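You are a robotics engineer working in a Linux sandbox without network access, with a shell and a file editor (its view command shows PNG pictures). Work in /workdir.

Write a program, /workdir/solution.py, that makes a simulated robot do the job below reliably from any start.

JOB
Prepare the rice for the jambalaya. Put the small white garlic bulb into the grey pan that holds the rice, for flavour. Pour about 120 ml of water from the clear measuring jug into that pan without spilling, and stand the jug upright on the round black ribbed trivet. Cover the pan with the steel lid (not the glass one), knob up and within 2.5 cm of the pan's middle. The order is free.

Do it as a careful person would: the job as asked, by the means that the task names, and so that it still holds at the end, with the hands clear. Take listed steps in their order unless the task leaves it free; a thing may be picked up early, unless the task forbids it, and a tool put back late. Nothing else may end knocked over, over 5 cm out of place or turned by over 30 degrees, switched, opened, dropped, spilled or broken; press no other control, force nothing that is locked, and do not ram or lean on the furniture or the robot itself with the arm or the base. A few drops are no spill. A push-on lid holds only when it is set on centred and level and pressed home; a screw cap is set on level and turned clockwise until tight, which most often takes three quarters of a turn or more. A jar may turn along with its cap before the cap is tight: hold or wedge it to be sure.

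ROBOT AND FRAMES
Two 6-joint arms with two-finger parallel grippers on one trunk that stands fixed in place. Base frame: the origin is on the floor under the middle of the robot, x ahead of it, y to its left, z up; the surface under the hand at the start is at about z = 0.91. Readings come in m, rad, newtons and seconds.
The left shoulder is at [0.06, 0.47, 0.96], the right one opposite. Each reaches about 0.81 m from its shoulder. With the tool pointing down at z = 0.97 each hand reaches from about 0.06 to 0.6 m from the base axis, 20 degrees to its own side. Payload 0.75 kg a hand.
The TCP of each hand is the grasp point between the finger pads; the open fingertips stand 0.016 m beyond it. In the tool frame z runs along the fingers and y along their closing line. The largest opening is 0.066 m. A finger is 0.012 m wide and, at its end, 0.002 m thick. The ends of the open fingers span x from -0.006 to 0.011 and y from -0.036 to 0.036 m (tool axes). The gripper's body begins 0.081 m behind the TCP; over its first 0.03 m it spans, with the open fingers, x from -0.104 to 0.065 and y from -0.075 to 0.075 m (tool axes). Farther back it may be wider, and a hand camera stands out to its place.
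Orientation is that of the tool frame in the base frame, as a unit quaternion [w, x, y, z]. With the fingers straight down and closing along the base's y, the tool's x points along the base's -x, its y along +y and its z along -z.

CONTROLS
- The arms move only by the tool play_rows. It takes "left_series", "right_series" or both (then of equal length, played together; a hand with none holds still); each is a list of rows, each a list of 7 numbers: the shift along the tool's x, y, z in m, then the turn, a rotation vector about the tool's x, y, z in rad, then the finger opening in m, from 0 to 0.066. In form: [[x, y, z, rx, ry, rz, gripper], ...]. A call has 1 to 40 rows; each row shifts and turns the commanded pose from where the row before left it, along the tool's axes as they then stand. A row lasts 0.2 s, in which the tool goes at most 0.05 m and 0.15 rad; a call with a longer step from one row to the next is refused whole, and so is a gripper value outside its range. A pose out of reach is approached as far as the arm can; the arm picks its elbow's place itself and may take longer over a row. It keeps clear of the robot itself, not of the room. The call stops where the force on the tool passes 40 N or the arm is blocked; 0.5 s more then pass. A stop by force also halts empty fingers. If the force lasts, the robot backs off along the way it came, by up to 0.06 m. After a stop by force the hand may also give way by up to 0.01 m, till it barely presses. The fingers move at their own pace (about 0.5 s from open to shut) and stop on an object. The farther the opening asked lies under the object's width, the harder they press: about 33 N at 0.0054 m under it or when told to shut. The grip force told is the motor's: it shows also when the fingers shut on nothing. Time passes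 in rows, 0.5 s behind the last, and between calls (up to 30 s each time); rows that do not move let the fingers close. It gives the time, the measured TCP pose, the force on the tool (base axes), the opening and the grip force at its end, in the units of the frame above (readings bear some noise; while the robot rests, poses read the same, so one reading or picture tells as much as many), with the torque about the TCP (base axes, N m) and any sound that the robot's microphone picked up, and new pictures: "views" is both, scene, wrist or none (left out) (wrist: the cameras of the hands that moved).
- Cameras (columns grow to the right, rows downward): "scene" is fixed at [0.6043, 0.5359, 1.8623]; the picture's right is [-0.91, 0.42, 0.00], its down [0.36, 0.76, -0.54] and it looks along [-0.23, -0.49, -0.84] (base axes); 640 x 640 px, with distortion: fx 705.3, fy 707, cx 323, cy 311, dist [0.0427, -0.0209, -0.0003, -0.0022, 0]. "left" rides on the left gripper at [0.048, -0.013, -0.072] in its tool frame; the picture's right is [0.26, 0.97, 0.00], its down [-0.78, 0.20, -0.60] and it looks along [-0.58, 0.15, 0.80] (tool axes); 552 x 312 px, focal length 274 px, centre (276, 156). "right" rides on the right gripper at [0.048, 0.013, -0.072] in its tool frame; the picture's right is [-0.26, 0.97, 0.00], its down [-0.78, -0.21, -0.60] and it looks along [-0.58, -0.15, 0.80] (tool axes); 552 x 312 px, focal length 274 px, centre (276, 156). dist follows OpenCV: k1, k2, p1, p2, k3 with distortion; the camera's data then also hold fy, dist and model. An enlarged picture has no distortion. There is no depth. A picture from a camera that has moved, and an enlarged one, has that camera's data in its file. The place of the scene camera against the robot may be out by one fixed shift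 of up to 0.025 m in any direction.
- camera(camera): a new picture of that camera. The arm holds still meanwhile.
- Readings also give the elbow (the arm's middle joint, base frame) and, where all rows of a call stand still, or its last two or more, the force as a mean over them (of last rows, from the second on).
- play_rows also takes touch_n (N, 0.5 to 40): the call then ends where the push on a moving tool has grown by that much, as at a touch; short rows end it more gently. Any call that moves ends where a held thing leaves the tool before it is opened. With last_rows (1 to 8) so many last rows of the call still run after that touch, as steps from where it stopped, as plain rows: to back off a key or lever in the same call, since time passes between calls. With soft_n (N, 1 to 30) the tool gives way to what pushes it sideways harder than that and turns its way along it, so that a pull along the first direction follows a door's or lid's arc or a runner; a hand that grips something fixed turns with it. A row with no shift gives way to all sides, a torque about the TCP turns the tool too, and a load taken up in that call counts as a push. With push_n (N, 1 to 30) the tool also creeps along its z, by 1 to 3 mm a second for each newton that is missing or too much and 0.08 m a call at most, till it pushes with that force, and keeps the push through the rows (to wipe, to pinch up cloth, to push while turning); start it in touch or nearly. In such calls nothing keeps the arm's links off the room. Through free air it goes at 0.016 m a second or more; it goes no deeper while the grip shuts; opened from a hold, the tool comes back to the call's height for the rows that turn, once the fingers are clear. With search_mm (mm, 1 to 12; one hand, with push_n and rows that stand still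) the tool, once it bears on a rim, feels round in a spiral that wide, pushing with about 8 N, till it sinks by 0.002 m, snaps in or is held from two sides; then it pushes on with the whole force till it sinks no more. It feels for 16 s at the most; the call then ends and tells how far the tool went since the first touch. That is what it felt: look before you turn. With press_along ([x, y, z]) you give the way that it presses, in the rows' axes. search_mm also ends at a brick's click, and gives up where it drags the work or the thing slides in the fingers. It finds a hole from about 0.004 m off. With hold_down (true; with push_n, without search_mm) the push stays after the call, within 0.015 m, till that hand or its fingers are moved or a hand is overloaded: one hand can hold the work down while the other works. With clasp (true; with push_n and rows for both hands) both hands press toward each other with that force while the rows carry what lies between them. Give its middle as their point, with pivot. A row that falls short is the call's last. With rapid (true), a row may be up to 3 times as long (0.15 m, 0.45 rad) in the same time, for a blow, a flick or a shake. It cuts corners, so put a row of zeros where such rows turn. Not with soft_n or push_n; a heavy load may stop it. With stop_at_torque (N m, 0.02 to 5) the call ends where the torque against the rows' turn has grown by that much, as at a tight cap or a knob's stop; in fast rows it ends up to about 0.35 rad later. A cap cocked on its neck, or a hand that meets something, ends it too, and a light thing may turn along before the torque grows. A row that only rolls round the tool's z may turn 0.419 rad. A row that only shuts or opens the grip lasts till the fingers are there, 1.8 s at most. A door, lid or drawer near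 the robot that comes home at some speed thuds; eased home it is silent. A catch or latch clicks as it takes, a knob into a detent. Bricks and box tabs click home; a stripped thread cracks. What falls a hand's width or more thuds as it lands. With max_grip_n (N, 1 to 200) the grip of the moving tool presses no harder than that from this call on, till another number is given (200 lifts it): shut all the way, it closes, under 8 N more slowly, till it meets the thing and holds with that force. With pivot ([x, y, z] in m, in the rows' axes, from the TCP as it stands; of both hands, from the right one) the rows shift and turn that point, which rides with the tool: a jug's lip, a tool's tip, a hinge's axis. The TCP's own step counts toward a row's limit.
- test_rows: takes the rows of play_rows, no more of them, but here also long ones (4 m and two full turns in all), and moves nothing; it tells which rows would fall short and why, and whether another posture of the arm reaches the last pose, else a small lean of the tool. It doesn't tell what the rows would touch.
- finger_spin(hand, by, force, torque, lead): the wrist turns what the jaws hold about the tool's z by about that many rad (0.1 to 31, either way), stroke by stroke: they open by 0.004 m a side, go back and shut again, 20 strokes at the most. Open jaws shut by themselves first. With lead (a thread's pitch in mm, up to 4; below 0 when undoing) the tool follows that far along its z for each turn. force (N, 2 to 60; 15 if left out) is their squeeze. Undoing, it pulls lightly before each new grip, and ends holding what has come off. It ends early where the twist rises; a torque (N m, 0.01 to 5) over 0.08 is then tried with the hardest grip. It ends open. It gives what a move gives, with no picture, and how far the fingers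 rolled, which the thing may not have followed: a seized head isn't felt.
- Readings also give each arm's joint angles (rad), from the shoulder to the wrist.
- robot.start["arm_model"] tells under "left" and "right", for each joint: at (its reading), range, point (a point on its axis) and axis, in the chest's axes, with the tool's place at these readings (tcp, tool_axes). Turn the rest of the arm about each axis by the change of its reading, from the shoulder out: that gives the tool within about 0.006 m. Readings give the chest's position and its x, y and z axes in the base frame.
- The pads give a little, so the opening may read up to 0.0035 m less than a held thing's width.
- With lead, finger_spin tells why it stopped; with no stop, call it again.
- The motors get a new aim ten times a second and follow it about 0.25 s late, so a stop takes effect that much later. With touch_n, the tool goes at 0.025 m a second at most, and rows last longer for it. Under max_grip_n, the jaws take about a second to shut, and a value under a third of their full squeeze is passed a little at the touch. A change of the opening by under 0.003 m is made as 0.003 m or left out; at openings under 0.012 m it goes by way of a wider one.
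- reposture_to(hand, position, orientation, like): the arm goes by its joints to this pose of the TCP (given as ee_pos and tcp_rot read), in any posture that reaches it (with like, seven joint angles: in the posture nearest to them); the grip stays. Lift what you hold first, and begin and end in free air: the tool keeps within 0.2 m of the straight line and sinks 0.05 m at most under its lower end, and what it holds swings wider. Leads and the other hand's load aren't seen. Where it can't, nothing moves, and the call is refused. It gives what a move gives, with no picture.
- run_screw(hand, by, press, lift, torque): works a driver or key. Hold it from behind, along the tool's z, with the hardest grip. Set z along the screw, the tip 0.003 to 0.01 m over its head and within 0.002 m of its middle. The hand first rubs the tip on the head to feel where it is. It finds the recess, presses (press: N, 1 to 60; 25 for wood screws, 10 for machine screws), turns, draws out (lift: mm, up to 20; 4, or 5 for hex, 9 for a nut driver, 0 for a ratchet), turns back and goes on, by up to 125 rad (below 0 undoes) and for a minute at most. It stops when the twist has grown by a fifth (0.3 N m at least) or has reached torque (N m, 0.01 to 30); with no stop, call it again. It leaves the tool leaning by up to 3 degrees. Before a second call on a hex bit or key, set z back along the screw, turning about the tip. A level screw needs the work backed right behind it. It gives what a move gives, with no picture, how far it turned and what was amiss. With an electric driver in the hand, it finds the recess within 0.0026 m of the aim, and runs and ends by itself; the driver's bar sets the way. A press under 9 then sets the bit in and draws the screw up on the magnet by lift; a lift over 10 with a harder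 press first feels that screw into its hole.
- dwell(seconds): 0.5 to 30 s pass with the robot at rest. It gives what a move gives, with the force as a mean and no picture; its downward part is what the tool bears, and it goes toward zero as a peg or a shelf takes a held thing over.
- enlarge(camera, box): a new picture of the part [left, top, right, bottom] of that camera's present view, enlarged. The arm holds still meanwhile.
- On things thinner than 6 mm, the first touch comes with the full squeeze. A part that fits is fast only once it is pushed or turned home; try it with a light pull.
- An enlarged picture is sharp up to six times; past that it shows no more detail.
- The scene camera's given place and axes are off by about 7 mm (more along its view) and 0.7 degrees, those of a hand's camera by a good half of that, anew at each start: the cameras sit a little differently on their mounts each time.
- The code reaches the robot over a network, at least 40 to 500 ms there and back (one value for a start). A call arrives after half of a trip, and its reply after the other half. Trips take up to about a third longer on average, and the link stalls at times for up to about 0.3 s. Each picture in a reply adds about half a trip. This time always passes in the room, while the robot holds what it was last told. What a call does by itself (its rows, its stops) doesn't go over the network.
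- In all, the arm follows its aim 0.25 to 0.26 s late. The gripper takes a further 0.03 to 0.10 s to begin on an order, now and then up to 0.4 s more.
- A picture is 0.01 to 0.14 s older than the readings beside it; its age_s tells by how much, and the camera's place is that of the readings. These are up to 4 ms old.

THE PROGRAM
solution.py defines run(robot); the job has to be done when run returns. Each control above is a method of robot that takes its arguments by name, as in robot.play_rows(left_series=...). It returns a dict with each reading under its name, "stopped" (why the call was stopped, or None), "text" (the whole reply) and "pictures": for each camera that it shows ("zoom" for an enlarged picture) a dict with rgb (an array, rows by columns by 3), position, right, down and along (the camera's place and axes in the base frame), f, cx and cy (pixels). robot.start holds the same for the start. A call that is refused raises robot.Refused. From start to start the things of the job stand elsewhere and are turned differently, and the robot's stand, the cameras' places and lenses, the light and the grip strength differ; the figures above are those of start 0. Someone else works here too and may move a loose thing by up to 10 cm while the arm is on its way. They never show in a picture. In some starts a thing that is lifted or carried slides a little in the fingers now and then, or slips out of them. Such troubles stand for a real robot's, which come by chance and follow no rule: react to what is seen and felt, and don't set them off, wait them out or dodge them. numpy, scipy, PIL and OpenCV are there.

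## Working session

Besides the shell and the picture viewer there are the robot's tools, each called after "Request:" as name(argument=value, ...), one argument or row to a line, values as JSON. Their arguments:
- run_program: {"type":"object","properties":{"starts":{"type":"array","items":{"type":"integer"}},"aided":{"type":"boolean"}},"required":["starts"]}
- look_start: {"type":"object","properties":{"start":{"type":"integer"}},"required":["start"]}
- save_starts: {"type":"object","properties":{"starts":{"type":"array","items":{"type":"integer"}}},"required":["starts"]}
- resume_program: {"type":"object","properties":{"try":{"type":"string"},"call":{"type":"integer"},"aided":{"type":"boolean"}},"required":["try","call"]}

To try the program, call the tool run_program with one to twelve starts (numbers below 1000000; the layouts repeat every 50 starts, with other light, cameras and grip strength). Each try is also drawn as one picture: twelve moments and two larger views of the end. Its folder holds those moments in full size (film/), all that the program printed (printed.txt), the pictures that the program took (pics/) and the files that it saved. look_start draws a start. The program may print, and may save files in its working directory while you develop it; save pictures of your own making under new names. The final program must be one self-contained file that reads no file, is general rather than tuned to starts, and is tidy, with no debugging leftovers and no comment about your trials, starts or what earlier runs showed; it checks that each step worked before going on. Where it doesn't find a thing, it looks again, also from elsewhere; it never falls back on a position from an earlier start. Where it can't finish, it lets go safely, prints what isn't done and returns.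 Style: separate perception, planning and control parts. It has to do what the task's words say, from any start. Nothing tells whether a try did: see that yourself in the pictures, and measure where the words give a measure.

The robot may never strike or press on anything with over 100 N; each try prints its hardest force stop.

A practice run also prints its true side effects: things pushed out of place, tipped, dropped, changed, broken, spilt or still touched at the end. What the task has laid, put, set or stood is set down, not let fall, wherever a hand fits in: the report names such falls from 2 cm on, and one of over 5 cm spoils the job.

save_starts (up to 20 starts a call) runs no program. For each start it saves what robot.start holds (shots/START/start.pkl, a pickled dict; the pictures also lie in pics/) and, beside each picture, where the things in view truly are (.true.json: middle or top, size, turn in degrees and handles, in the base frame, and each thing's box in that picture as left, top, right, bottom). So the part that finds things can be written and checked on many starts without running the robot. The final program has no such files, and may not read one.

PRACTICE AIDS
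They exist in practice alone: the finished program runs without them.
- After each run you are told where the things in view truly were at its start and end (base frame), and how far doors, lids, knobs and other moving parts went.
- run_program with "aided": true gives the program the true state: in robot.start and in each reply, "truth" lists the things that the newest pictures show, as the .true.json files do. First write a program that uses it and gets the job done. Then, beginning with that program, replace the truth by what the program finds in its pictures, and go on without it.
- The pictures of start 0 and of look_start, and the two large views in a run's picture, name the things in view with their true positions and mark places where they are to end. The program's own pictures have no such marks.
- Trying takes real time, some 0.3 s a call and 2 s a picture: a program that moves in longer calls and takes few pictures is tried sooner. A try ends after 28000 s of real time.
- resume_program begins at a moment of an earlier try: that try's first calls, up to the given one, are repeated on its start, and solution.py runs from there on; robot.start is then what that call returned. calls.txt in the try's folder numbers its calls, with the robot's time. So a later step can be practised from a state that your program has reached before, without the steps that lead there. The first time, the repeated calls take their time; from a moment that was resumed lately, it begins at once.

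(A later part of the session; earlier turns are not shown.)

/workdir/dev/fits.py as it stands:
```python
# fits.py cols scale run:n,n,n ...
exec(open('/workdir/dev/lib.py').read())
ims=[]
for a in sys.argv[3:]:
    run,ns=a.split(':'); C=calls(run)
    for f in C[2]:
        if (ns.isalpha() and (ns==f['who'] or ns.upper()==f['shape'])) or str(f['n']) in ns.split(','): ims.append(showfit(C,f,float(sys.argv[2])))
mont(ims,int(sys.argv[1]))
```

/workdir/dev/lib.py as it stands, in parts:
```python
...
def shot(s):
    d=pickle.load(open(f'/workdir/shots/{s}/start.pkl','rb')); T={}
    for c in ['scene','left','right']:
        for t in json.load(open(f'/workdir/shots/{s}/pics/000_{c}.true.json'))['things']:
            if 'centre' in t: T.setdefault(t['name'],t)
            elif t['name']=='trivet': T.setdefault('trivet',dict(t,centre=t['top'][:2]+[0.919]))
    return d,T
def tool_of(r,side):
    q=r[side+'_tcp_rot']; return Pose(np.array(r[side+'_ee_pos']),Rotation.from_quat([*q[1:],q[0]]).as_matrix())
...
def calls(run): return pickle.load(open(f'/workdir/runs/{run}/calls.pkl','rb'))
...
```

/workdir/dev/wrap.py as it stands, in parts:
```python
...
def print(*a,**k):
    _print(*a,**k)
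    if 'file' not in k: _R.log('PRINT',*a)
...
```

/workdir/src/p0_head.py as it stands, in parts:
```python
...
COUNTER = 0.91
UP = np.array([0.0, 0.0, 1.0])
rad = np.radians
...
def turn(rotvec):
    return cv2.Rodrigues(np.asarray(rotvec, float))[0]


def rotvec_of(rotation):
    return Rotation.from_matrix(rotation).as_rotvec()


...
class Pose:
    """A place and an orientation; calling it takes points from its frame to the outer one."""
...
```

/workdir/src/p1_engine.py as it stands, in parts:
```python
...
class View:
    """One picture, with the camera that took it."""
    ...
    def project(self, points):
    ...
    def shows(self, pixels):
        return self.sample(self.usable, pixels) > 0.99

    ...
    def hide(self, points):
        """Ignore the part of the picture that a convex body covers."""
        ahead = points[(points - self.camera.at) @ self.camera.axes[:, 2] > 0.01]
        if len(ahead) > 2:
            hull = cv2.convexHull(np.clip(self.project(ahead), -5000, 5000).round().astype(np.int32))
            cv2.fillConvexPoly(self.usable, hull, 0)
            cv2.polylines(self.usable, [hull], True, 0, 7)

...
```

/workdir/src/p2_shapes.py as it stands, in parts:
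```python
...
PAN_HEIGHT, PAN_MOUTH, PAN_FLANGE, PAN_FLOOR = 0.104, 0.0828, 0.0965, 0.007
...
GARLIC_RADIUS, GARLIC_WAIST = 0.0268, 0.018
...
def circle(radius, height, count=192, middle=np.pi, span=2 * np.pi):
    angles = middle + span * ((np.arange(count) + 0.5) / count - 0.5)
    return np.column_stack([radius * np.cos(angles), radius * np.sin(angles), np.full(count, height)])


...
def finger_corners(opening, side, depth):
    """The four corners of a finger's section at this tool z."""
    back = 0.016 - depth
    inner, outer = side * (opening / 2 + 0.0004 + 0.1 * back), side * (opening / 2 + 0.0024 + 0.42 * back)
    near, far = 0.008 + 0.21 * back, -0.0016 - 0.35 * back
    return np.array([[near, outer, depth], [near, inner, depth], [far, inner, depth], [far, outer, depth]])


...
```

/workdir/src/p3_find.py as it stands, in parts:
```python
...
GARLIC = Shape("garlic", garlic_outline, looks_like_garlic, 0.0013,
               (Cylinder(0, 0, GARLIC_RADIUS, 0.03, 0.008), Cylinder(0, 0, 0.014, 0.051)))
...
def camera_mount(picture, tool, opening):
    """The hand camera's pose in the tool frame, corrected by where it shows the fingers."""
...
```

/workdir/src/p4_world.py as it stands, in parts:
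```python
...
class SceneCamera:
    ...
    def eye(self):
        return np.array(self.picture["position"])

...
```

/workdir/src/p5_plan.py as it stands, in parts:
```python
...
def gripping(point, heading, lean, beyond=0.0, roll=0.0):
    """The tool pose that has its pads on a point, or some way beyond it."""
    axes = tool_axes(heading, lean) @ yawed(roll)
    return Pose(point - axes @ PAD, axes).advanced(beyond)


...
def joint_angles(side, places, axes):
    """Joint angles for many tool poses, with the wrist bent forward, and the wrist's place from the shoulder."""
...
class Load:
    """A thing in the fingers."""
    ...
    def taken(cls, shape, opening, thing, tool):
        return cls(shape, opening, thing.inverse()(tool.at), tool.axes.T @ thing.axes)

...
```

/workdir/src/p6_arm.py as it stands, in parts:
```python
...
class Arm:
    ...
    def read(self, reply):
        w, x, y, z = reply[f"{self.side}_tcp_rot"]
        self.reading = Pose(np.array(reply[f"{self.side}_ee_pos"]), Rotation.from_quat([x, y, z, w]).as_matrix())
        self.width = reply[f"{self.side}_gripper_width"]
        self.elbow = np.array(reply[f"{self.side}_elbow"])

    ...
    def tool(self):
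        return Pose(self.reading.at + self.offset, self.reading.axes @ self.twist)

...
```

```bash
cd /workdir; for s in 0 7 15 27; do echo == $s; awk '/grip garlic/{p=1} p' runs/014_start$s/log.txt | cut -c1-260; done
cat > dev/forces.py <<'EOF'
# forces.py run side from to
exec(open('/workdir/dev/lib.py').read())
C=calls(sys.argv[1]); sd=sys.argv[2]
for n,name,kw,r,t in C[1]:
    if int(sys.argv[3])<=n<=int(sys.argv[4]) and sd+'_series' in kw:
        rows=np.array(kw[sd+'_series']); print(n,r['time_s'],len(rows),{k:v for k,v in kw.items() if 'series' not in k},r[sd+'_ee_pos'],r[sd+'_force'],r[sd+'_ft_torque'],r[sd+'_gripper_width'],r['stopped'])
EOF
python3 dev/forces.py 014_start7 left 10 60
```

```text
== 0
[28 38s] grip garlic width 0.054 truth [0.419, 0.234, 0.936]
[30 41s] confirm pan sup 0.90 shown 1.00 shift [0, 0, 0] turn [ 0.  0. -0.] tilt 0.1 ('vs true', [-14, 9, 0], 0) 0.1s
[30 41s] plan the pan 5.30 [ 0.4988 -0.0115  0.9705] heading 115 lean 30
[32 51s] settle left left [0, 1, -1] 0.3deg lead [1, -2, 8] [-1.1 -0.3  0.3] offset [-12, 4, -1] twist [ 0.  0. -0.]
[33 51s] align pan sup 0.88 shown 0.24 shift [-3, 2, -10] turn [-0.7 -0.1  0. ] tilt 0.7  0.4s
[33 51s] plan the pan 4.36 [ 0.4988 -0.0114  0.9677] heading 115 lean 25
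[34 54s] settle left left [-1, 0, 0] 0.6deg lead [1, -2, 8] [-1.1 -0.3  0.3] offset [-9, 0, 9] twist [ 0.1 -0.7  0.2]
[35 54s] align pan sup 0.81 shown 0.42 shift [1, 1, 0] turn [-0.9 -0.6  0. ] tilt 1.0  0.0s
[36 59s] play_rows ["stopped in row 14 (left hand): the force on the tool changed by as much as was asked; the commanded pose now lies on the row's line, as far along as the tool got"]
[37 62s] PRINT Trying again, because the left hand met something.
[38 62s] confirm pan sup 0.85 shown 0.61 shift [0, 0, 0] turn [ 0.   0.2 -0. ] tilt 0.2 ('vs true', [-14, 9, 0], 0) 0.1s
[38 62s] plan the pan 3.89 [ 0.4953 -0.0041  0.9619] heading 115 lean 21
[40 66s] settle left left [-1, 1, 2] 0.5deg lead [0, 0, 17] [-1.4 -0.6  0.4] offset [-9, -3, 9] twist [ 0.  -1.7  0. ]
[41 66s] align pan sup 0.80 shown 0.47 shift [0, 0, -1] turn [1.2 2.6 0.1] tilt 2.9  0.4s
[41 66s] plan the pan 4.70 [ 0.4988 -0.0115  0.9706] heading 115 lean 28
[44 74s] settle left left [-2, 1, 0] 0.7deg lead [3, -2, -5] [-0.5  0.9  0.5] offset [-14, 0, 10] twist [1.4 0.5 1.3]
[45 74s] align pan sup 0.84 shown 0.38 shift [-1, 0, 1] turn [-1.6 -1.6 -0. ] tilt 2.3  0.0s
[46 78s] play_rows ["stopped in row 13 (left hand): the force on the tool changed by as much as was asked; the commanded pose now lies on the row's line, as far along as the tool got"]
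[47 81s] PRINT Stopping, because the left hand met something. Not done: put the garlic into the pan, pour the water, stand the jug on the trivet, cover the pan.
== 7
[32 38s] grip garlic width 0.0536 truth [0.492, 0.265, 0.936]
[34 41s] confirm pan sup 0.96 shown 1.00 shift [0, 0, 0] turn [ 0. -0. -0.] tilt 0.0 ('vs true', [15, 13, 0], 0) 0.1s
[34 41s] plan the pan 3.30 [0.436  0.0727 0.957 ] heading -24 lean 0
[35 45s] settle left left [-2, 0, 2] 0.4deg lead [2, 0, 2] [-0.5 -0.2 -0.2] offset [24, 10, 0] twist [ 0.  0. -0.]
[36 45s] align pan sup 0.91 shown 0.23 shift [19, 9, 1] turn [ 2.6 -0.9  0. ] tilt 2.7  0.5s
[36 45s] plan the pan 3.26 [0.4361 0.0728 0.957 ] heading -23 lean 0
[37 48s] settle left left [-1, 0, 5] 0.9deg lead [2, 0, 2] [-0.5 -0.2 -0.2] offset [7, 7, 0] twist [ 2.6 -0.3 -0.7]
[38 48s] align pan sup 0.77 shown 0.23 shift [-1, 1, 0] turn [ 1.3 -0.4  0. ] tilt 1.4  0.0s
[39 49s] play_rows ["stopped in row 4 (left hand): the force on the tool changed by as much as was asked; the commanded pose now lies on the row's line, as far along as the tool got"]
[40 50s] PRINT Trying again, because the left hand met something.
[41 50s] confirm pan sup 0.93 shown 0.90 shift [0, 0, 0] turn [-0.  0.  0.] tilt 0.0 ('vs true', [15, 13, 0], 0) 0.0s
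[41 50s] plan the pan 3.38 [0.436  0.0727 0.957 ] heading -23 lean 0
[44 56s] settle left left [0, 1, 2] 0.2deg lead [-3, 4, 17] [-2.3 -2.1 -0.4] offset [9, 8, 0] twist [ 3.9 -0.4 -1.1]
[45 56s] align pan sup 0.78 shown 0.24 shift [0, 0, 0] turn [0.7 1.6 0. ] tilt 1.8  0.5s
[45 56s] plan the pan 3.26 [0.436  0.0728 0.957 ] heading -23 lean 0
[46 58s] settle left left [1, -2, -4] 0.3deg lead [-3, 4, 17] [-2.3 -2.1 -0.4] offset [5, 10, 0] twist [ 4.  -2.1 -1.2]
[47 58s] align pan sup 0.80 shown 0.21 shift [1, 0, 0] turn [ 0.4 -0.3  0. ] tilt 0.5  0.0s
[48 60s] play_rows ["stopped in row 7 (left hand): the force on the tool changed by as much as was asked; the commanded pose now lies on the row's line, as far along as the tool got"]
[49 62s] PRINT Stopping, because the left hand met something. Not done: put the garlic into the pan, pour the water, stand the jug on the trivet, cover the pan.
== 15
[25 32s] grip garlic width 0.0559 truth [0.532, 0.236, 0.936]
[27 34s] confirm pan sup 0.90 shown 1.00 shift [0, 0, 0] turn [0.  0.1 0. ] tilt 0.1 ('vs true', [-17, -22, 0], 0) 0.1s
[27 34s] plan the pan 3.39 [ 0.4091 -0.0123  0.9573] heading -27 lean 6
[29 41s] settle left left [0, 2, 0] 0.1deg lead [0, -1, 5] [-1.  -0.2  0.1] offset [-12, -23, -4] twist [ 0. -0. -0.]
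[30 41s] align pan sup 0.85 shown 0.24 shift [2, 0, -4] turn [-1.3 -1.5  0. ] tilt 2.0  0.6s
[30 41s] plan the pan 3.27 [ 0.4092 -0.0123  0.9572] heading -27 lean 3
[33 47s] settle left left [-1, 1, 4] 0.4deg lead [-1, 5, 21] [-2.4 -1.  -0.1] offset [-11, -27, 0] twist [-0.4  1.9  0.2]
[34 47s] align pan sup 0.85 shown 0.25 shift [0, 0, 0] turn [ 0.   0.1 -0. ] tilt 0.1  0.0s
[35 49s] play_rows ["stopped in row 3 (left hand): the force on the tool changed by as much as was asked; the commanded pose now lies on the row's line, as far along as the tool got"]
[36 50s] PRINT Trying again, because the left hand met something.
[37 50s] confirm pan sup 0.87 shown 0.88 shift [0, 0, 0] turn [ 0.  -0.1  0. ] tilt 0.1 ('vs true', [-17, -22, 0], 0) 0.1s
[37 50s] plan the pan 3.23 [ 0.4096 -0.0123  0.9572] heading -27 lean 3
[38 52s] settle left left [1, 0, 5] 0.5deg lead [-1, 5, 21] [-2.4 -1.  -0.1] offset [-11, -26, 1] twist [-0.4  1.8  0.2]
[39 52s] align pan sup 0.80 shown 0.26 shift [2, -1, 0] turn [0.9 2.9 0.1] tilt 3.0  0.5s
[39 52s] plan the pan 3.27 [ 0.4096 -0.0123  0.9574] heading -26 lean 8
[40 55s] settle left left [2, -2, -4] 0.3deg lead [-1, 5, 21] [-2.4 -1.  -0.1] offset [-19, -24, 1] twist [-0.8 -1.2  0.5]
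[41 55s] align pan sup 0.85 shown 0.24 shift [0, 1, 0] turn [ 0.1 -0.5  0. ] tilt 0.5  0.0s
[42 57s] play_rows ["stopped in row 4 (left hand): the force on the tool changed by as much as was asked; the commanded pose now lies on the row's line, as far along as the tool got"]
[43 59s] PRINT Stopping, because the left hand met something. Not done: put the garlic into the pan, pour the water, stand the jug on the trivet, cover the pan.
== 27
[27 32s] grip garlic width 0.0564 truth [0.473, 0.257, 0.936]
[29 34s] confirm pan sup 0.95 shown 1.00 shift [0, 0, 0] turn [-0. -0. -0.] tilt 0.0 ('vs true', [1, -41, 0], 0) 0.0s
[29 34s] plan the pan 7.34 [ 0.6039 -0.0326  0.985 ] heading 131 lean 42
[31 45s] settle left left [0, 2, 1] 0.3deg lead [1, -1, 8] [-1.4 -0.4  0.1] offset [5, -45, -1] twist [ 0. -0. -0.]
[32 45s] align pan NONE
[32 45s] PRINT Trying again, because the pan is not where it was.
[33 45s] confirm pan sup 0.95 shown 0.87 shift [0, 0, 0] turn [-0. -0.  0.] tilt 0.0 ('vs true', [1, -41, 0], 0) 0.0s
[33 45s] plan the pan 6.62 [ 0.6039 -0.0325  0.985 ] heading 131 lean 42
[34 49s] settle left left [0, 2, 3] 0.2deg lead [1, -1, 8] [-1.4 -0.4  0.1] offset [5, -45, -1] twist [ 0. -0. -0.]
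[35 49s] align pan NONE
[35 49s] PRINT Stopping, because the pan is not where it was. Not done: put the garlic into the pan, pour the water, stand the jug on the trivet, cover the pan.
15 14.8 15 {} [0.3788, 0.3051, 1.1292] [-12.7, 7.2, -10.3] [0.09, 0.3, -0.06] 0.0659 None
17 17.7 10 {} [0.4729, 0.2868, 1.0427] [18.9, -9.6, 7.9] [0.23, 0.4, -0.02] 0.0659 None
18 19.5 6 {} [0.4708, 0.2864, 1.0511] [18.2, -7.8, 6.5] [0.19, 0.27, 0.03] 0.0659 None
20 22.1 9 {} [0.4842, 0.2806, 0.9902] [2.5, -1.8, 7.2] [0.24, 0.4, -0.02] 0.0659 None
21 23.9 6 {} [0.4844, 0.2797, 0.9762] [-5.4, 1.9, 2.2] [0.19, 0.14, 0.02] 0.0659 None
23 25.7 5 {} [0.4828, 0.2752, 0.9733] [-6.8, 3.2, 1.0] [0.12, 0.34, -0.05] 0.0659 None
24 26.9 3 {} [0.4837, 0.2727, 0.9732] [-17.0, 9.3, -5.4] [-0.28, -0.38, -0.01] 0.0659 None
25 28.1 3 {} [0.4837, 0.2719, 0.9744] [-16.5, 6.1, -6.4] [-0.1, -0.48, 0.02] 0.0659 None
26 30.9 11 {} [0.4935, 0.2688, 0.941] [3.3, -2.1, 6.2] [0.24, 0.38, 0.01] 0.0659 None
27 32.2 4 {} [0.4915, 0.2706, 0.9365] [5.0, -1.6, 7.2] [0.09, 0.42, -0.01] 0.0659 None
29 34.0 5 {} [0.4884, 0.264, 0.9313] [-11.5, 7.5, -0.8] [-0.06, 0.08, 0.01] 0.0659 None
30 35.4 4 {} [0.4903, 0.2648, 0.9316] [-14.5, 6.1, -3.2] [0.07, -0.05, -0.02] 0.0659 None
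31 36.9 4 {} [0.4915, 0.266, 0.9332] [-10.8, 5.0, -2.6] [0.04, -0.08, 0.02] 0.0659 None
32 38.4 1 {} [0.4919, 0.266, 0.9335] [-11.5, 4.8, 0.1] [-0.03, -0.24, -0.01] 0.0536 None
33 40.6 8 {} [0.4915, 0.2663, 0.9468] [-5.6, 2.2, -9.6] [-0.12, -0.43, 0.02] 0.0536 None
35 45.3 19 {} [0.4131, 0.0627, 1.0829] [-18.9, 24.8, -16.3] [-0.4, -0.19, -0.09] 0.0536 None
37 47.7 5 {} [0.4294, 0.0662, 1.0808] [-12.5, 16.1, -9.6] [0.26, 0.17, 0.12] 0.0536 None
39 49.3 15 {'touch_n': 14} [0.4289, 0.0656, 1.085] [-19.6, 23.5, -16.8] [-0.27, -0.34, 0.0] 0.0536 stopped in row 4 (left hand): the force on the tool changed by as much as was asked; the commanded pose now lies on the row's line, as far along as the tool got
40 50.5 3 {} [0.4294, 0.0652, 1.0858] [-3.9, 6.7, -1.7] [0.06, 0.03, -0.02] 0.0536 None
42 52.6 6 {} [0.4293, 0.0644, 1.0793] [-14.3, 20.3, -12.8] [-0.02, 0.17, 0.02] 0.0536 None
43 54.0 4 {} [0.4296, 0.0608, 1.074] [18.3, -23.5, 12.3] [0.27, 0.35, 0.01] 0.0536 None
44 55.9 6 {} [0.4273, 0.0634, 1.0831] [20.5, -26.7, 12.7] [0.28, 0.23, 0.03] 0.0536 None
46 58.3 5 {} [0.4294, 0.065, 1.0898] [-9.1, 12.9, -11.5] [-0.12, 0.01, -0.09] 0.0536 None
48 60.5 15 {'touch_n': 14} [0.4278, 0.065, 1.0799] [-7.8, 10.7, -9.3] [-0.27, -0.03, -0.07] 0.0536 stopped in row 7 (left hand): the force on the tool changed by as much as was asked; the commanded pose now lies on the row's line, as far along as the tool got
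49 62.0 4 {} [0.4302, 0.0633, 1.0862] [-7.2, 10.3, -7.9] [0.18, 0.32, 0.04] 0.0536 None
```

```bash
cd /workdir; python3 dev/fits.py 3 1 014_start27:32,35 014_start0:33,35,41 014_start7:36,38 014_start15:30,39; python3 dev/forces.py 014_start27 left 26 60
```

```text
27 31.6 1 {} [0.473, 0.2593, 0.9375] [-1.6, 1.9, 6.5] [-0.03, 0.36, -0.03] 0.0564 None
28 33.8 8 {} [0.4702, 0.2598, 0.9463] [-7.0, 3.3, -7.2] [-0.11, -0.41, 0.0] 0.0564 None
30 42.9 34 {} [0.5983, 0.0133, 1.0703] [-21.6, 18.8, -6.7] [0.25, 0.37, -0.15] 0.0564 None
31 44.8 6 {} [0.5997, 0.0106, 1.0812] [-23.1, 17.1, -8.1] [0.13, 0.04, -0.01] 0.0564 None
34 48.7 5 {} [0.6, 0.0103, 1.0791] [-21.5, 17.3, -10.0] [-0.33, -0.26, 0.11] 0.0564 None
```

View /workdir/pics/a.png

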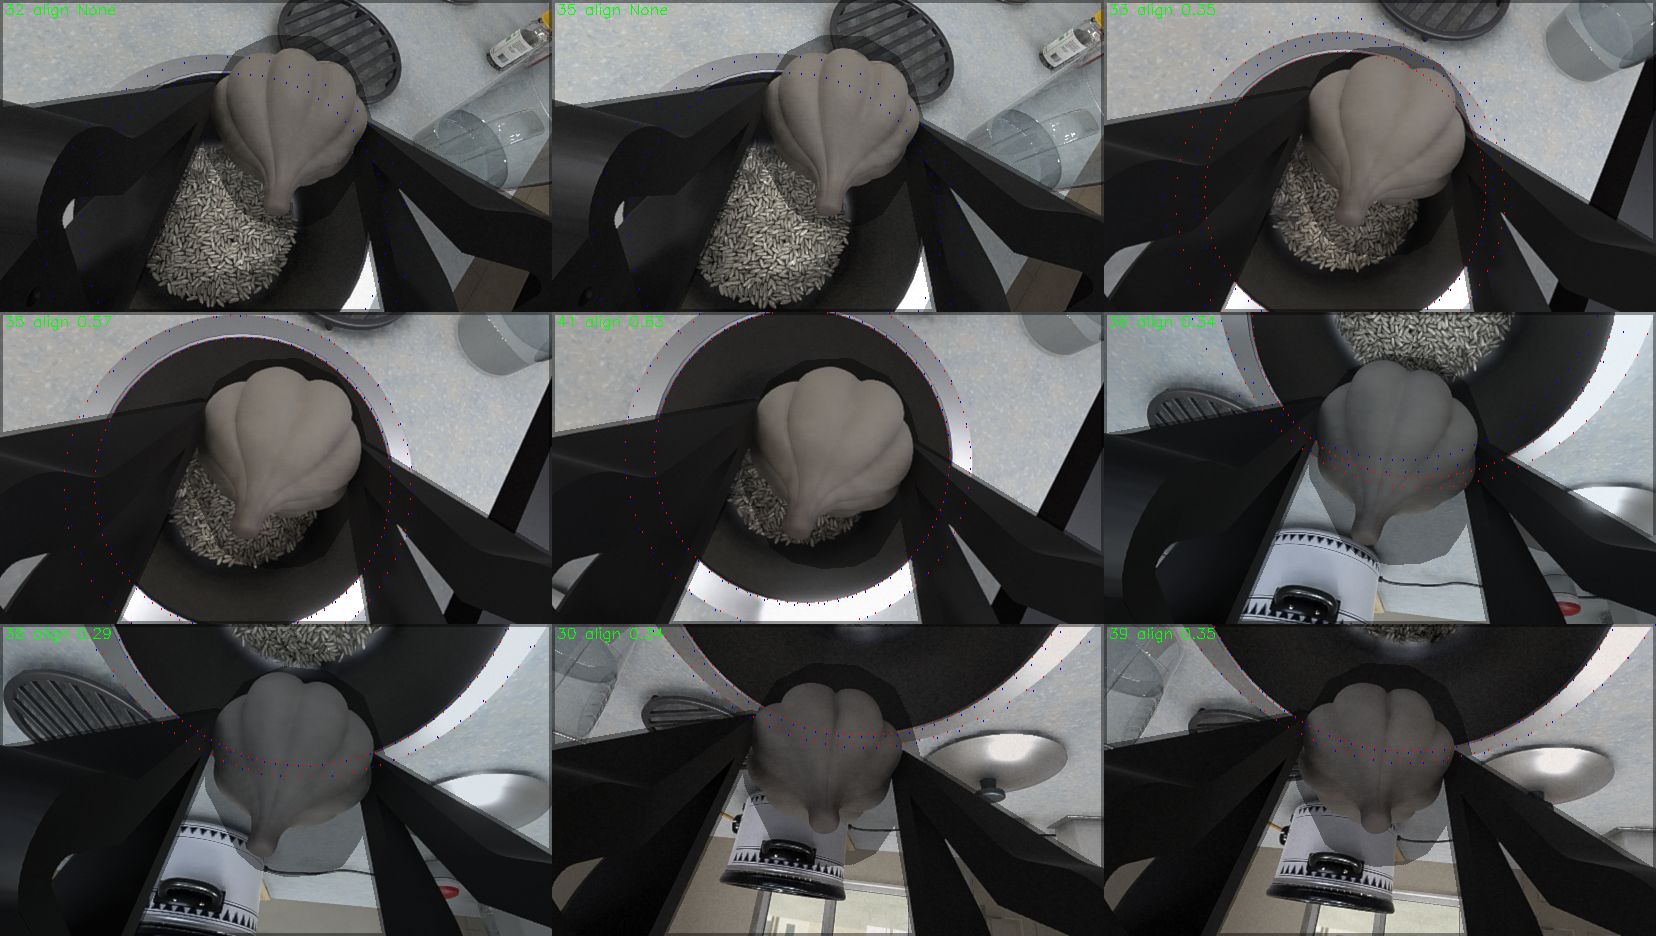

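```bash
cd /workdir; cat > dev/lag.py <<'EOF'
exec(open('/workdir/dev/lib.py').read())
def lagdata(run,sd):
    C=calls(run); cmd=tool_of(C[0],sd); out=[]; qprev=np.array(C[0][sd+'_joint angles'])[[0,1,3,4,5,6]]
    for n,name,kw,r,t in [c if len(c)==5 else (*c,0) for c in C[1]]:
        if sd+'_series' not in kw: continue
        ps=[cmd]
        for row in kw[sd+'_series']: cmd=cmd@Pose(np.array(row[:3]),turn(row[3:6])); ps.append(cmd)
        if r['stopped'] or 'now the measured' in r['text']: break
        Q,_=joint_angles(sd,np.array([p.at for p in ps]),np.array([p.axes for p in ps]))
        T=tool_of(r,sd); qr=joint_angles(sd,T.at[None],T.axes[None])[0][0]; q=np.array(r[sd+'_joint angles'])[[0,1,3,4,5,6]]
        out.append((n,Q,qr,q,q-qprev,r[sd+'_gripper_width'])); qprev=q
    return out
if __name__=='__main__' and len(sys.argv)>2:
  for n,Q,qr,q,dq,w in lagdata(sys.argv[1],sys.argv[2]):
    print(n,'lag',np.round((Q[-1]-qr)*1000).astype(int),'moved',np.round(dq*1000).astype(int),'ik-q',np.round((qr-q)*1000).astype(int),'q',q.round(2))
EOF
python3 dev/lag.py 014_start7 left; python3 dev/lag.py 014_start27 left;  python3 dev/lag.py 014_start15 left
```

```text
1 lag [  2  -5 -14  -4   2   4] moved [-574  -91    8    3   89 -576] ik-q [ 0  0  2  1 -1  1] q [-0.58 -0.43  1.6   0.    1.99 -0.58]
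15 lag [-7  2 -5  5 -6 -5] moved [1061  388 -206  -17 -292  659] ik-q [ 0 -2  3  0 -3  1] q [ 0.48 -0.04  1.39 -0.01  1.7   0.08]
17 lag [ -3 -31  13   8 -13   1] moved [ -63  260  -40    5 -267  -80] ik-q [-1 -2  3  1 -3 -1] q [ 0.42  0.22  1.35 -0.01  1.43  0.  ]
18 lag [ -5 -33  12   7 -10   1] moved [ -1 -28  12   9 -16   0] ik-q [-1  0  2  0 -1 -1] q [0.42 0.19 1.36 0.   1.42 0.  ]
20 lag [ -2   1  13   8 -11   3] moved [   0   47  145    0 -221   -2] ik-q [-1 -2  2 -1 -2  1] q [ 0.42  0.24  1.51  0.    1.19 -0.  ]
21 lag [-2  4  0  5  1  0] moved [ 0 26  5  3 -7  7] ik-q [ 0 -2  4 -1 -3  1] q [0.42 0.26 1.51 0.   1.19 0.  ]
23 lag [ 2  4 -3  3 -1  4] moved [10  6  0  0  0 11] ik-q [ 0 -1  3 -2 -4  0] q [0.43 0.27 1.51 0.   1.19 0.02]
24 lag [-2  0 -3  8 -3 -6] moved [  9   8 -12 -12   7  10] ik-q [-1  1  0  1  0  3] q [ 0.44  0.28  1.5  -0.01  1.19  0.03]
25 lag [-4 -3 -1  7 -6 -4] moved [ -4   2  -7   9   5 -12] ik-q [ 2 -2  3 -2 -2  2] q [0.44 0.28 1.49 0.   1.2  0.01]
26 lag [  0   0  14   3 -11   1] moved [  -1   52   39    0 -105   -4] ik-q [-1 -1  1  2  0  0] q [0.44 0.33 1.53 0.   1.09 0.01]
27 lag [ -1  -1  15   7 -11  -4] moved [ 0  0 14 -5 -7  9] ik-q [ 0  0  0 -1  1  4] q [ 0.44  0.33  1.54 -0.    1.09  0.02]
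29 lag [-1  3 -1  6 -6 -5] moved [17 11  0 -4 -1 18] ik-q [-1 -1  2  2 -2  0] q [ 0.45  0.34  1.54 -0.01  1.09  0.04]
30 lag [ -5  -3  -3   9  -2 -11] moved [-3  3 -6  2  1 -6] ik-q [-1 -1  3  0 -3  3] q [ 0.45  0.35  1.54 -0.01  1.09  0.03]
31 lag [-5 -8 -1  7 -4 -2] moved [ -6   0  -5   4   6 -14] ik-q [ 0 -1  2  0 -4  0] q [ 0.44  0.35  1.53 -0.    1.09  0.02]
32 lag [-5 -9  2  7 -5 -4] moved [-1  0 -2  1  0  0] ik-q [ 0  0  2 -1 -2  2] q [ 0.44  0.35  1.53 -0.    1.09  0.02]
33 lag [ -4 -30  -3   5  -1  -2] moved [  0   0 -48   0  71   0] ik-q [ 0 -1  2  0 -2  1] q [ 0.44  0.35  1.48 -0.    1.16  0.02]
35 lag [-3 -8  3  7 -7  0] moved [ 460  201 -768 -122  482  432] ik-q [ 0 -1  1  1  0  1] q [ 0.9   0.55  0.72 -0.12  1.65  0.45]
37 lag [ -5 -15   6  10 -15  -2] moved [  2   4  15 -84 -47  17] ik-q [ 1 -2  3  1 -2  2] q [ 0.9   0.55  0.73 -0.21  1.6   0.47]
1 lag [ 2 -9 -7 -5  2 -2] moved [-576  -87    5    5   89 -571] ik-q [-1 -1  1  0 -1  1] q [-0.58 -0.42  1.59  0.    1.99 -0.57]
15 lag [ -5   5 -12   5  -4  -1] moved [1215  364 -178  -19 -297  654] ik-q [-1  0  2  0 -1  0] q [ 0.64 -0.06  1.41 -0.01  1.69  0.08]
17 lag [ -5 -28   7   8  -5  -3] moved [-156  257  -40    7 -269  -77] ik-q [ 1 -1  1 -1 -2  0] q [ 0.48  0.2   1.37 -0.01  1.42  0.  ]
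18 lag [ -5 -33   7   7  -7  -3] moved [ -5 -19   5   7  -3  -3] ik-q [ 1 -2  2  1 -2  1] q [0.48 0.18 1.38 0.   1.42 0.  ]
20 lag [-5  2  8  7 -9 -4] moved [ -12   24  168    3 -225  -16] ik-q [ 0  0  2  1 -3  2] q [ 0.47  0.2   1.54  0.    1.2  -0.02]
21 lag [-6  5  0  7 -2 -3] moved [ 0 25  5  0 -9  0] ik-q [ 1 -2  1 -1 -3  1] q [ 0.47  0.23  1.55  0.    1.19 -0.02]
23 lag [ 0  5  4  4 -4  3] moved [ 0  3  0  0 -9  0] ik-q [ 0  0  1  1 -1  0] q [ 0.47  0.23  1.55  0.    1.18 -0.02]
24 lag [ 1  4 -1  4  2  6] moved [3 7 0 0 0 4] ik-q [ 0 -1  2 -1 -2  0] q [ 0.47  0.24  1.55  0.    1.18 -0.01]
25 lag [-2  3  7  6 -7  2] moved [   2   58   45   -1 -103    2] ik-q [ 1 -1  1 -2  1  2] q [ 0.47  0.3   1.6   0.    1.08 -0.01]
27 lag [ -3   3   6   9  -6 -11] moved [ 2  1  2 -4  0 12] ik-q [ 0 -1  0 -1  1  2] q [ 0.47  0.3   1.6  -0.    1.08  0.  ]
28 lag [  0 -20  -8   4  -1  -2] moved [  0   0 -37   2  66  -5] ik-q [0 1 0 1 2 2] q [ 0.47  0.3   1.56  0.    1.14 -0.  ]
30 lag [ -2  -4  -8  16 -11  -1] moved [ 185  423 -822  253 -429 2837] ik-q [-1  0  0 -1  2  2] q [0.66 0.72 0.74 0.25 0.71 2.83]
31 lag [ -5 -10   1  25 -11 -15] moved [  0   5 -31   9   4   4] ik-q [ 0  1 -1 -5 -2  6] q [0.66 0.73 0.71 0.26 0.72 2.84]
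34 lag [ -4 -11  -5  17  -4  -6] moved [ 0  2  5  3 -9 -4] ik-q [-1 -1  1  0  0  1] q [0.66 0.73 0.71 0.26 0.71 2.83]
1 lag [  6  -7 -12  -3   5   2] moved [-581  -89    8    4   87 -582] ik-q [-1 -1  2  1 -2  2] q [-0.58 -0.42  1.59  0.    1.99 -0.58]
15 lag [-2  2 -6  6 -4  0] moved [1178  487 -328  -18 -271  665] ik-q [ 0 -1  3  0 -1 -2] q [ 0.6   0.06  1.26 -0.02  1.72  0.09]
17 lag [ -3  -2  14   6 -13  -2] moved [-117  323 -207   11 -193  -86] ik-q [ 1 -1  1 -1  0  2] q [ 0.48  0.39  1.06 -0.    1.52  0.  ]
19 lag [ -2  -3  11   5 -11  -2] moved [ -16   57  146    3 -203  -16] ik-q [ 1  1 -2 -1  3  3] q [ 0.47  0.44  1.2  -0.    1.32 -0.02]
21 lag [ -2  -1  11   6 -10  -2] moved [-3  2  6  0 -7 -3] ik-q [ 0  1 -2 -1  0  2] q [ 0.46  0.44  1.21 -0.    1.31 -0.02]
22 lag [ -4  -3  13  11 -10  -3] moved [ 0  2  5  0 -8  0] ik-q [ 0 -1  1 -1 -1  2] q [ 0.46  0.45  1.22 -0.    1.31 -0.02]
23 lag [-3  0  8 11 -8 -4] moved [   0   47   57    0 -103    0] ik-q [ 0 -3  3 -1 -2  2] q [ 0.46  0.49  1.27 -0.    1.2  -0.02]
25 lag [-3 -2  9  9 -9 -3] moved [0 0 2 0 0 0] ik-q [-1 -1  0  2 -1  1] q [ 0.46  0.49  1.27 -0.    1.2  -0.02]
26 lag [ -4 -17  -5   8  -1  -1] moved [  0   0 -40   2  61   0] ik-q [-2 -1  1  1 -3 -2] q [ 0.46  0.49  1.23  0.    1.26 -0.02]
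28 lag [-1 -6 -7  6 -5  3] moved [ 521   68 -480 -243  141  520] ik-q [ 0 -1  2 -1 -2  0] q [ 0.98  0.56  0.75 -0.24  1.4   0.5 ]
29 lag [ -2 -12   5   6  -8   2] moved [  2  10 -40   4  14   0] ik-q [ 0  0  0 -1 -1  0] q [ 0.99  0.57  0.71 -0.24  1.42  0.5 ]
31 lag [ -7 -26   2  12   1   1] moved [ -2   4  28  10 -11   2] ik-q [ 0 -4  7 -1 -5  0] q [ 0.98  0.58  0.74 -0.23  1.41  0.5 ]
32 lag [ -7 -46  17  11 -17  -3] moved [-5 -2 -2  6 20  0] ik-q [ 0  1 -3 -1  1  1] q [ 0.98  0.57  0.74 -0.22  1.43  0.5 ]
33 lag [ -6 -52  17   9 -15  -5] moved [ -2 -12  10   1 -18   0] ik-q [0 0 0 1 0 0] q [ 0.98  0.56  0.75 -0.22  1.41  0.5 ]
```

```bash
cd /workdir; python3 - <<'EOF'
import sys; sys.argv=['x']
exec(open('/workdir/dev/lag.py').read())
C=calls('010_start4'); C=(C[0],C[1])
sd='right'; cmd=tool_of(C[0],sd)
for n,name,kw,r in C[1]:
    if sd+'_series' not in kw: continue
    for row in kw[sd+'_series']: cmd=cmd@Pose(np.array(row[:3]),turn(row[3:6]))
    T=tool_of(r,sd); Q=joint_angles(sd,np.array([cmd.at,T.at]),np.array([cmd.axes,T.axes]))[0]
    print(n,len(kw[sd+'_series']),'lag',np.round((Q[0]-Q[1])*1000).astype(int),np.round((cmd.at-T.at)*1000).astype(int),np.degrees(rotvec_of(cmd.axes@T.axes.T)).round(1),'q',Q[1].round(2),r['right_gripper_width'],r['right_force'],r['stopped'])
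EOF
```

```text
1 4 lag [  2 -19  11   4  -3   1] [-4 -1  1] [ 0.5 -0.5  0.1] q [ 0.44 -0.41  1.64  0.    1.93  0.44] 0.0659 [9.9, 3.8, 7.6] None
3 11 lag [-10 -13   4   1 -18  -3] [ 0 -1  2] [ 0.7 -0.4  0.5] q [ 1.12 -0.74  2.29 -1.18  1.17  1.38] 0.028 [3.4, 5.1, 5.9] None
4 6 lag [-5  3  6 -3 -9  4] [ 0  0 -3] [-0.1  0.3  0.2] q [ 1.12 -0.6   2.69 -1.46  1.02  1.98] 0.028 [-4.5, 1.7, 6.6] None
5 2 lag [ -5   1   5  -2 -10   3] [ 0  0 -2] [-0.   0.3  0.3] q [ 1.12 -0.6   2.7  -1.47  1.02  2.  ] 0.028 [-3.4, 0.8, 6.4] None
6 6 lag [ -7   4  -4 -10 -10  11] [2 1 0] [0.4 0.  0.2] q [ 0.82 -0.39  2.66 -1.78  0.79  2.21] 0.028 [-10.6, -6.5, -0.4] None
7 2 lag [-5  5 -3 -6 -6  0] [1 1 0] [-0.1  0.   0.2] q [ 0.82 -0.39  2.66 -1.78  0.78  2.22] 0.0058 [-6.8, -4.2, 0.0] None
8 3 lag [-5  5 -3 -7 -6  1] [1 1 0] [-0.1  0.   0.2] q [ 0.82 -0.39  2.66 -1.78  0.78  2.22] 0.0058 [-5.6, -5.9, 1.2] None
9 13 lag [ -5 -26 -18   0  -3  18] [ 1 -1 15] [ 2.9 -1.7 -0.5] q [ 0.82 -0.55  2.49 -1.4   0.77  1.67] 0.0058 [5.9, 0.6, -13.9] None
11 3 lag [  0   3 -20  -9   0  31] [3 3 8] [ 2.1 -1.  -0.5] q [ 0.85 -0.44  2.41 -1.43  0.79  1.73] 0.0058 [-6.4, -11.4, -6.5] None
12 20 lag [ -4  -4 -17 -11  -4   7] [2 1 9] [ 1.2 -1.2 -0. ] q [ 1.05 -0.27  2.01 -1.29  1.21  1.07] 0.0058 [-4.1, -12.4, -9.6] None
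13 40 lag [ -2   2 -20 -15   6   6] [2 0 9] [ 0.8 -1.3 -0.4] q [ 1.17 -0.03  1.74 -1.35  1.42  0.75] 0.0058 [-2.4, -13.8, -10.4] None
14 8 lag [ -3   1 -18 -16   5   7] [2 0 8] [ 0.8 -1.3 -0.4] q [ 1.18 -0.03  1.73 -1.35  1.42  0.74] 0.0058 [-2.8, -10.6, -9.0] None
17 14 lag [ -4  -3 -14 -16   1  10] [ 2 -1  9] [ 1.1 -1.4 -0.3] q [ 1.18 -0.01  1.7  -1.36  1.44  0.69] 0.0058 [-1.1, -9.1, -8.1] None
20 10 lag [ -5   1 -18 -14   1   8] [2 0 8] [ 1.  -1.2 -0.3] q [ 1.19 -0.    1.69 -1.36  1.45  0.67] 0.0058 [-3.5, -12.3, -9.2] None
23 10 lag [ -3   1 -20 -16   4   1] [2 0 9] [ 0.7 -1.3 -0.3] q [ 1.19  0.01  1.69 -1.37  1.45  0.66] 0.0058 [-3.6, -12.0, -9.3] None
26 10 lag [ -5  -1 -19 -12   0   3] [ 2 -1  9] [ 1.  -1.1 -0.3] q [ 1.19  0.01  1.68 -1.38  1.46  0.64] 0.0058 [-3.0, -12.9, -9.0] None
29 10 lag [ -3   0 -17 -17   2   8] [2 0 9] [ 0.9 -1.4 -0.3] q [ 1.19  0.02  1.66 -1.37  1.47  0.62] 0.0058 [-3.9, -12.5, -8.2] None
32 10 lag [ -5  -3 -14 -13   0   7] [ 2 -1  8] [ 1.  -1.1 -0.3] q [ 1.2   0.03  1.65 -1.38  1.48  0.6 ] 0.0058 [-2.5, -12.4, -8.7] None
35 10 lag [ -5  -3 -14 -17  -1   8] [ 2 -1  9] [ 1.  -1.4 -0.2] q [ 1.2   0.04  1.64 -1.38  1.48  0.59] 0.0058 [-3.9, -13.3, -7.8] None
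38 10 lag [ -6   0 -17 -12   0   0] [ 2 -1  8] [ 0.6 -1.  -0.3] q [ 1.2   0.05  1.63 -1.39  1.49  0.58] 0.0058 [-2.8, -9.7, -7.3] None
41 10 lag [ -5  -2 -16 -12  -3   2] [2 0 8] [ 0.8 -1.  -0.1] q [ 1.21  0.06  1.62 -1.4   1.5   0.55] 0.0058 [-2.6, -13.1, -8.1] None
44 10 lag [ -5   0 -13 -14   0   8] [ 2 -1  7] [ 0.9 -1.2 -0.3] q [ 1.21  0.06  1.6  -1.4   1.5   0.53] 0.0058 [-3.0, -10.8, -6.6] None
47 27 lag [ -5  -4  -4 -16   1  38] [ 2 -1  5] [ 1.8 -0.9 -0.7] q [ 0.86 -0.42  2.41 -1.47  0.77  1.82] 0.0058 [2.5, 8.4, 0.0] None
```

```bash
cd /workdir; cat > dev/t.py <<'EOF'
exec(open('/workdir/dev/lib.py').read())
d,T=shot(0); pic=d['pictures']['left']; M=camera_mount(pic,tool_of(d,'left'),0.066)
pan=Pose(np.array([0,0,COUNTER]),np.eye(3))
g=gripping(UP*GARLIC_WAIST,0,rad(10),-0.007); load=Load.taken(GARLIC,0.066,Pose(np.zeros(3),np.eye(3)),g)
def shown(tool):
    v=View(pic,tool@M)
    for side in (1,-1): v.hide(tool(np.concatenate([finger_corners(0.055,side,z) for z in (0.016,-0.045,-0.07)])))
    v.hide((tool@load.in_tool)(GARLIC.hull))
    return v.shows(v.project(pan(circle(PAN_MOUTH,PAN_HEIGHT)))).mean()
for roll,lean in [(0,0),(0,10),(0,20),(0,30),(180,15),(180,25),(180,35),(180,45)]:
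    print(roll,lean)
    for h in (0.05,0.07,0.10):
        print('  ',h,[round(shown(gripping(pan.at+[-b,0,PAN_HEIGHT+h],0,rad(lean),roll=rad(roll))),2) for b in (-0.03,0,0.015,0.03,0.045,0.06,0.08,0.1)])
EOF
python3 dev/t.py | sed 's/np.float64//g'
```

```text
0 0
   0.05 [(0.22), (0.27), (0.29), (0.35), (0.48), (0.66), (0.41), (0.41)]
   0.07 [(0.23), (0.24), (0.28), (0.32), (0.38), (0.49), (0.32), (0.41)]
   0.1 [(0.23), (0.26), (0.27), (0.29), (0.34), (0.48), (0.24), (0.16)]
0 10
   0.05 [(0.23), (0.23), (0.26), (0.29), (0.34), (0.48), (0.28), (0.21)]
   0.07 [(0.23), (0.24), (0.26), (0.27), (0.31), (0.39), (0.34), (0.16)]
   0.1 [(0.23), (0.25), (0.26), (0.28), (0.29), (0.32), (0.43), (0.2)]
0 20
   0.05 [(0.24), (0.25), (0.26), (0.27), (0.29), (0.36), (0.36), (0.15)]
   0.07 [(0.24), (0.26), (0.28), (0.29), (0.3), (0.32), (0.45), (0.19)]
   0.1 [(0.21), (0.26), (0.27), (0.28), (0.29), (0.31), (0.34), (0.42)]
0 30
   0.05 [(0.24), (0.28), (0.29), (0.3), (0.31), (0.34), (0.45), (0.22)]
   0.07 [(0.23), (0.28), (0.3), (0.31), (0.32), (0.34), (0.4), (0.47)]
   0.1 [(0.23), (0.23), (0.25), (0.28), (0.3), (0.32), (0.34), (0.38)]
180 15
   0.05 [(0.56), (0.36), (0.28), (0.24), (0.21), (0.22), (0.21), (0.18)]
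   0.07 [(0.6), (0.3), (0.27), (0.22), (0.23), (0.23), (0.21), (0.18)]
   0.1 [(0.47), (0.3), (0.27), (0.26), (0.24), (0.23), (0.21), (0.19)]
180 25
   0.05 [(0.5), (0.48), (0.41), (0.28), (0.24), (0.22), (0.23), (0.2)]
   0.07 [(0.67), (0.51), (0.32), (0.28), (0.24), (0.24), (0.23), (0.21)]
   0.1 [(0.52), (0.4), (0.34), (0.28), (0.26), (0.26), (0.23), (0.21)]
180 35
   0.05 [(0.27), (0.47), (0.48), (0.4), (0.29), (0.24), (0.24), (0.23)]
   0.07 [(0.21), (0.62), (0.53), (0.35), (0.3), (0.26), (0.26), (0.25)]
   0.1 [(0.37), (0.58), (0.49), (0.38), (0.32), (0.29), (0.26), (0.25)]
180 45
   0.05 [(0.09), (0.47), (0.48), (0.49), (0.36), (0.3), (0.27), (0.27)]
   0.07 [(0.06), (0.44), (0.7), (0.58), (0.38), (0.33), (0.29), (0.28)]
   0.1 [(0.11), (0.43), (0.52), (0.57), (0.48), (0.38), (0.32), (0.3)]
```

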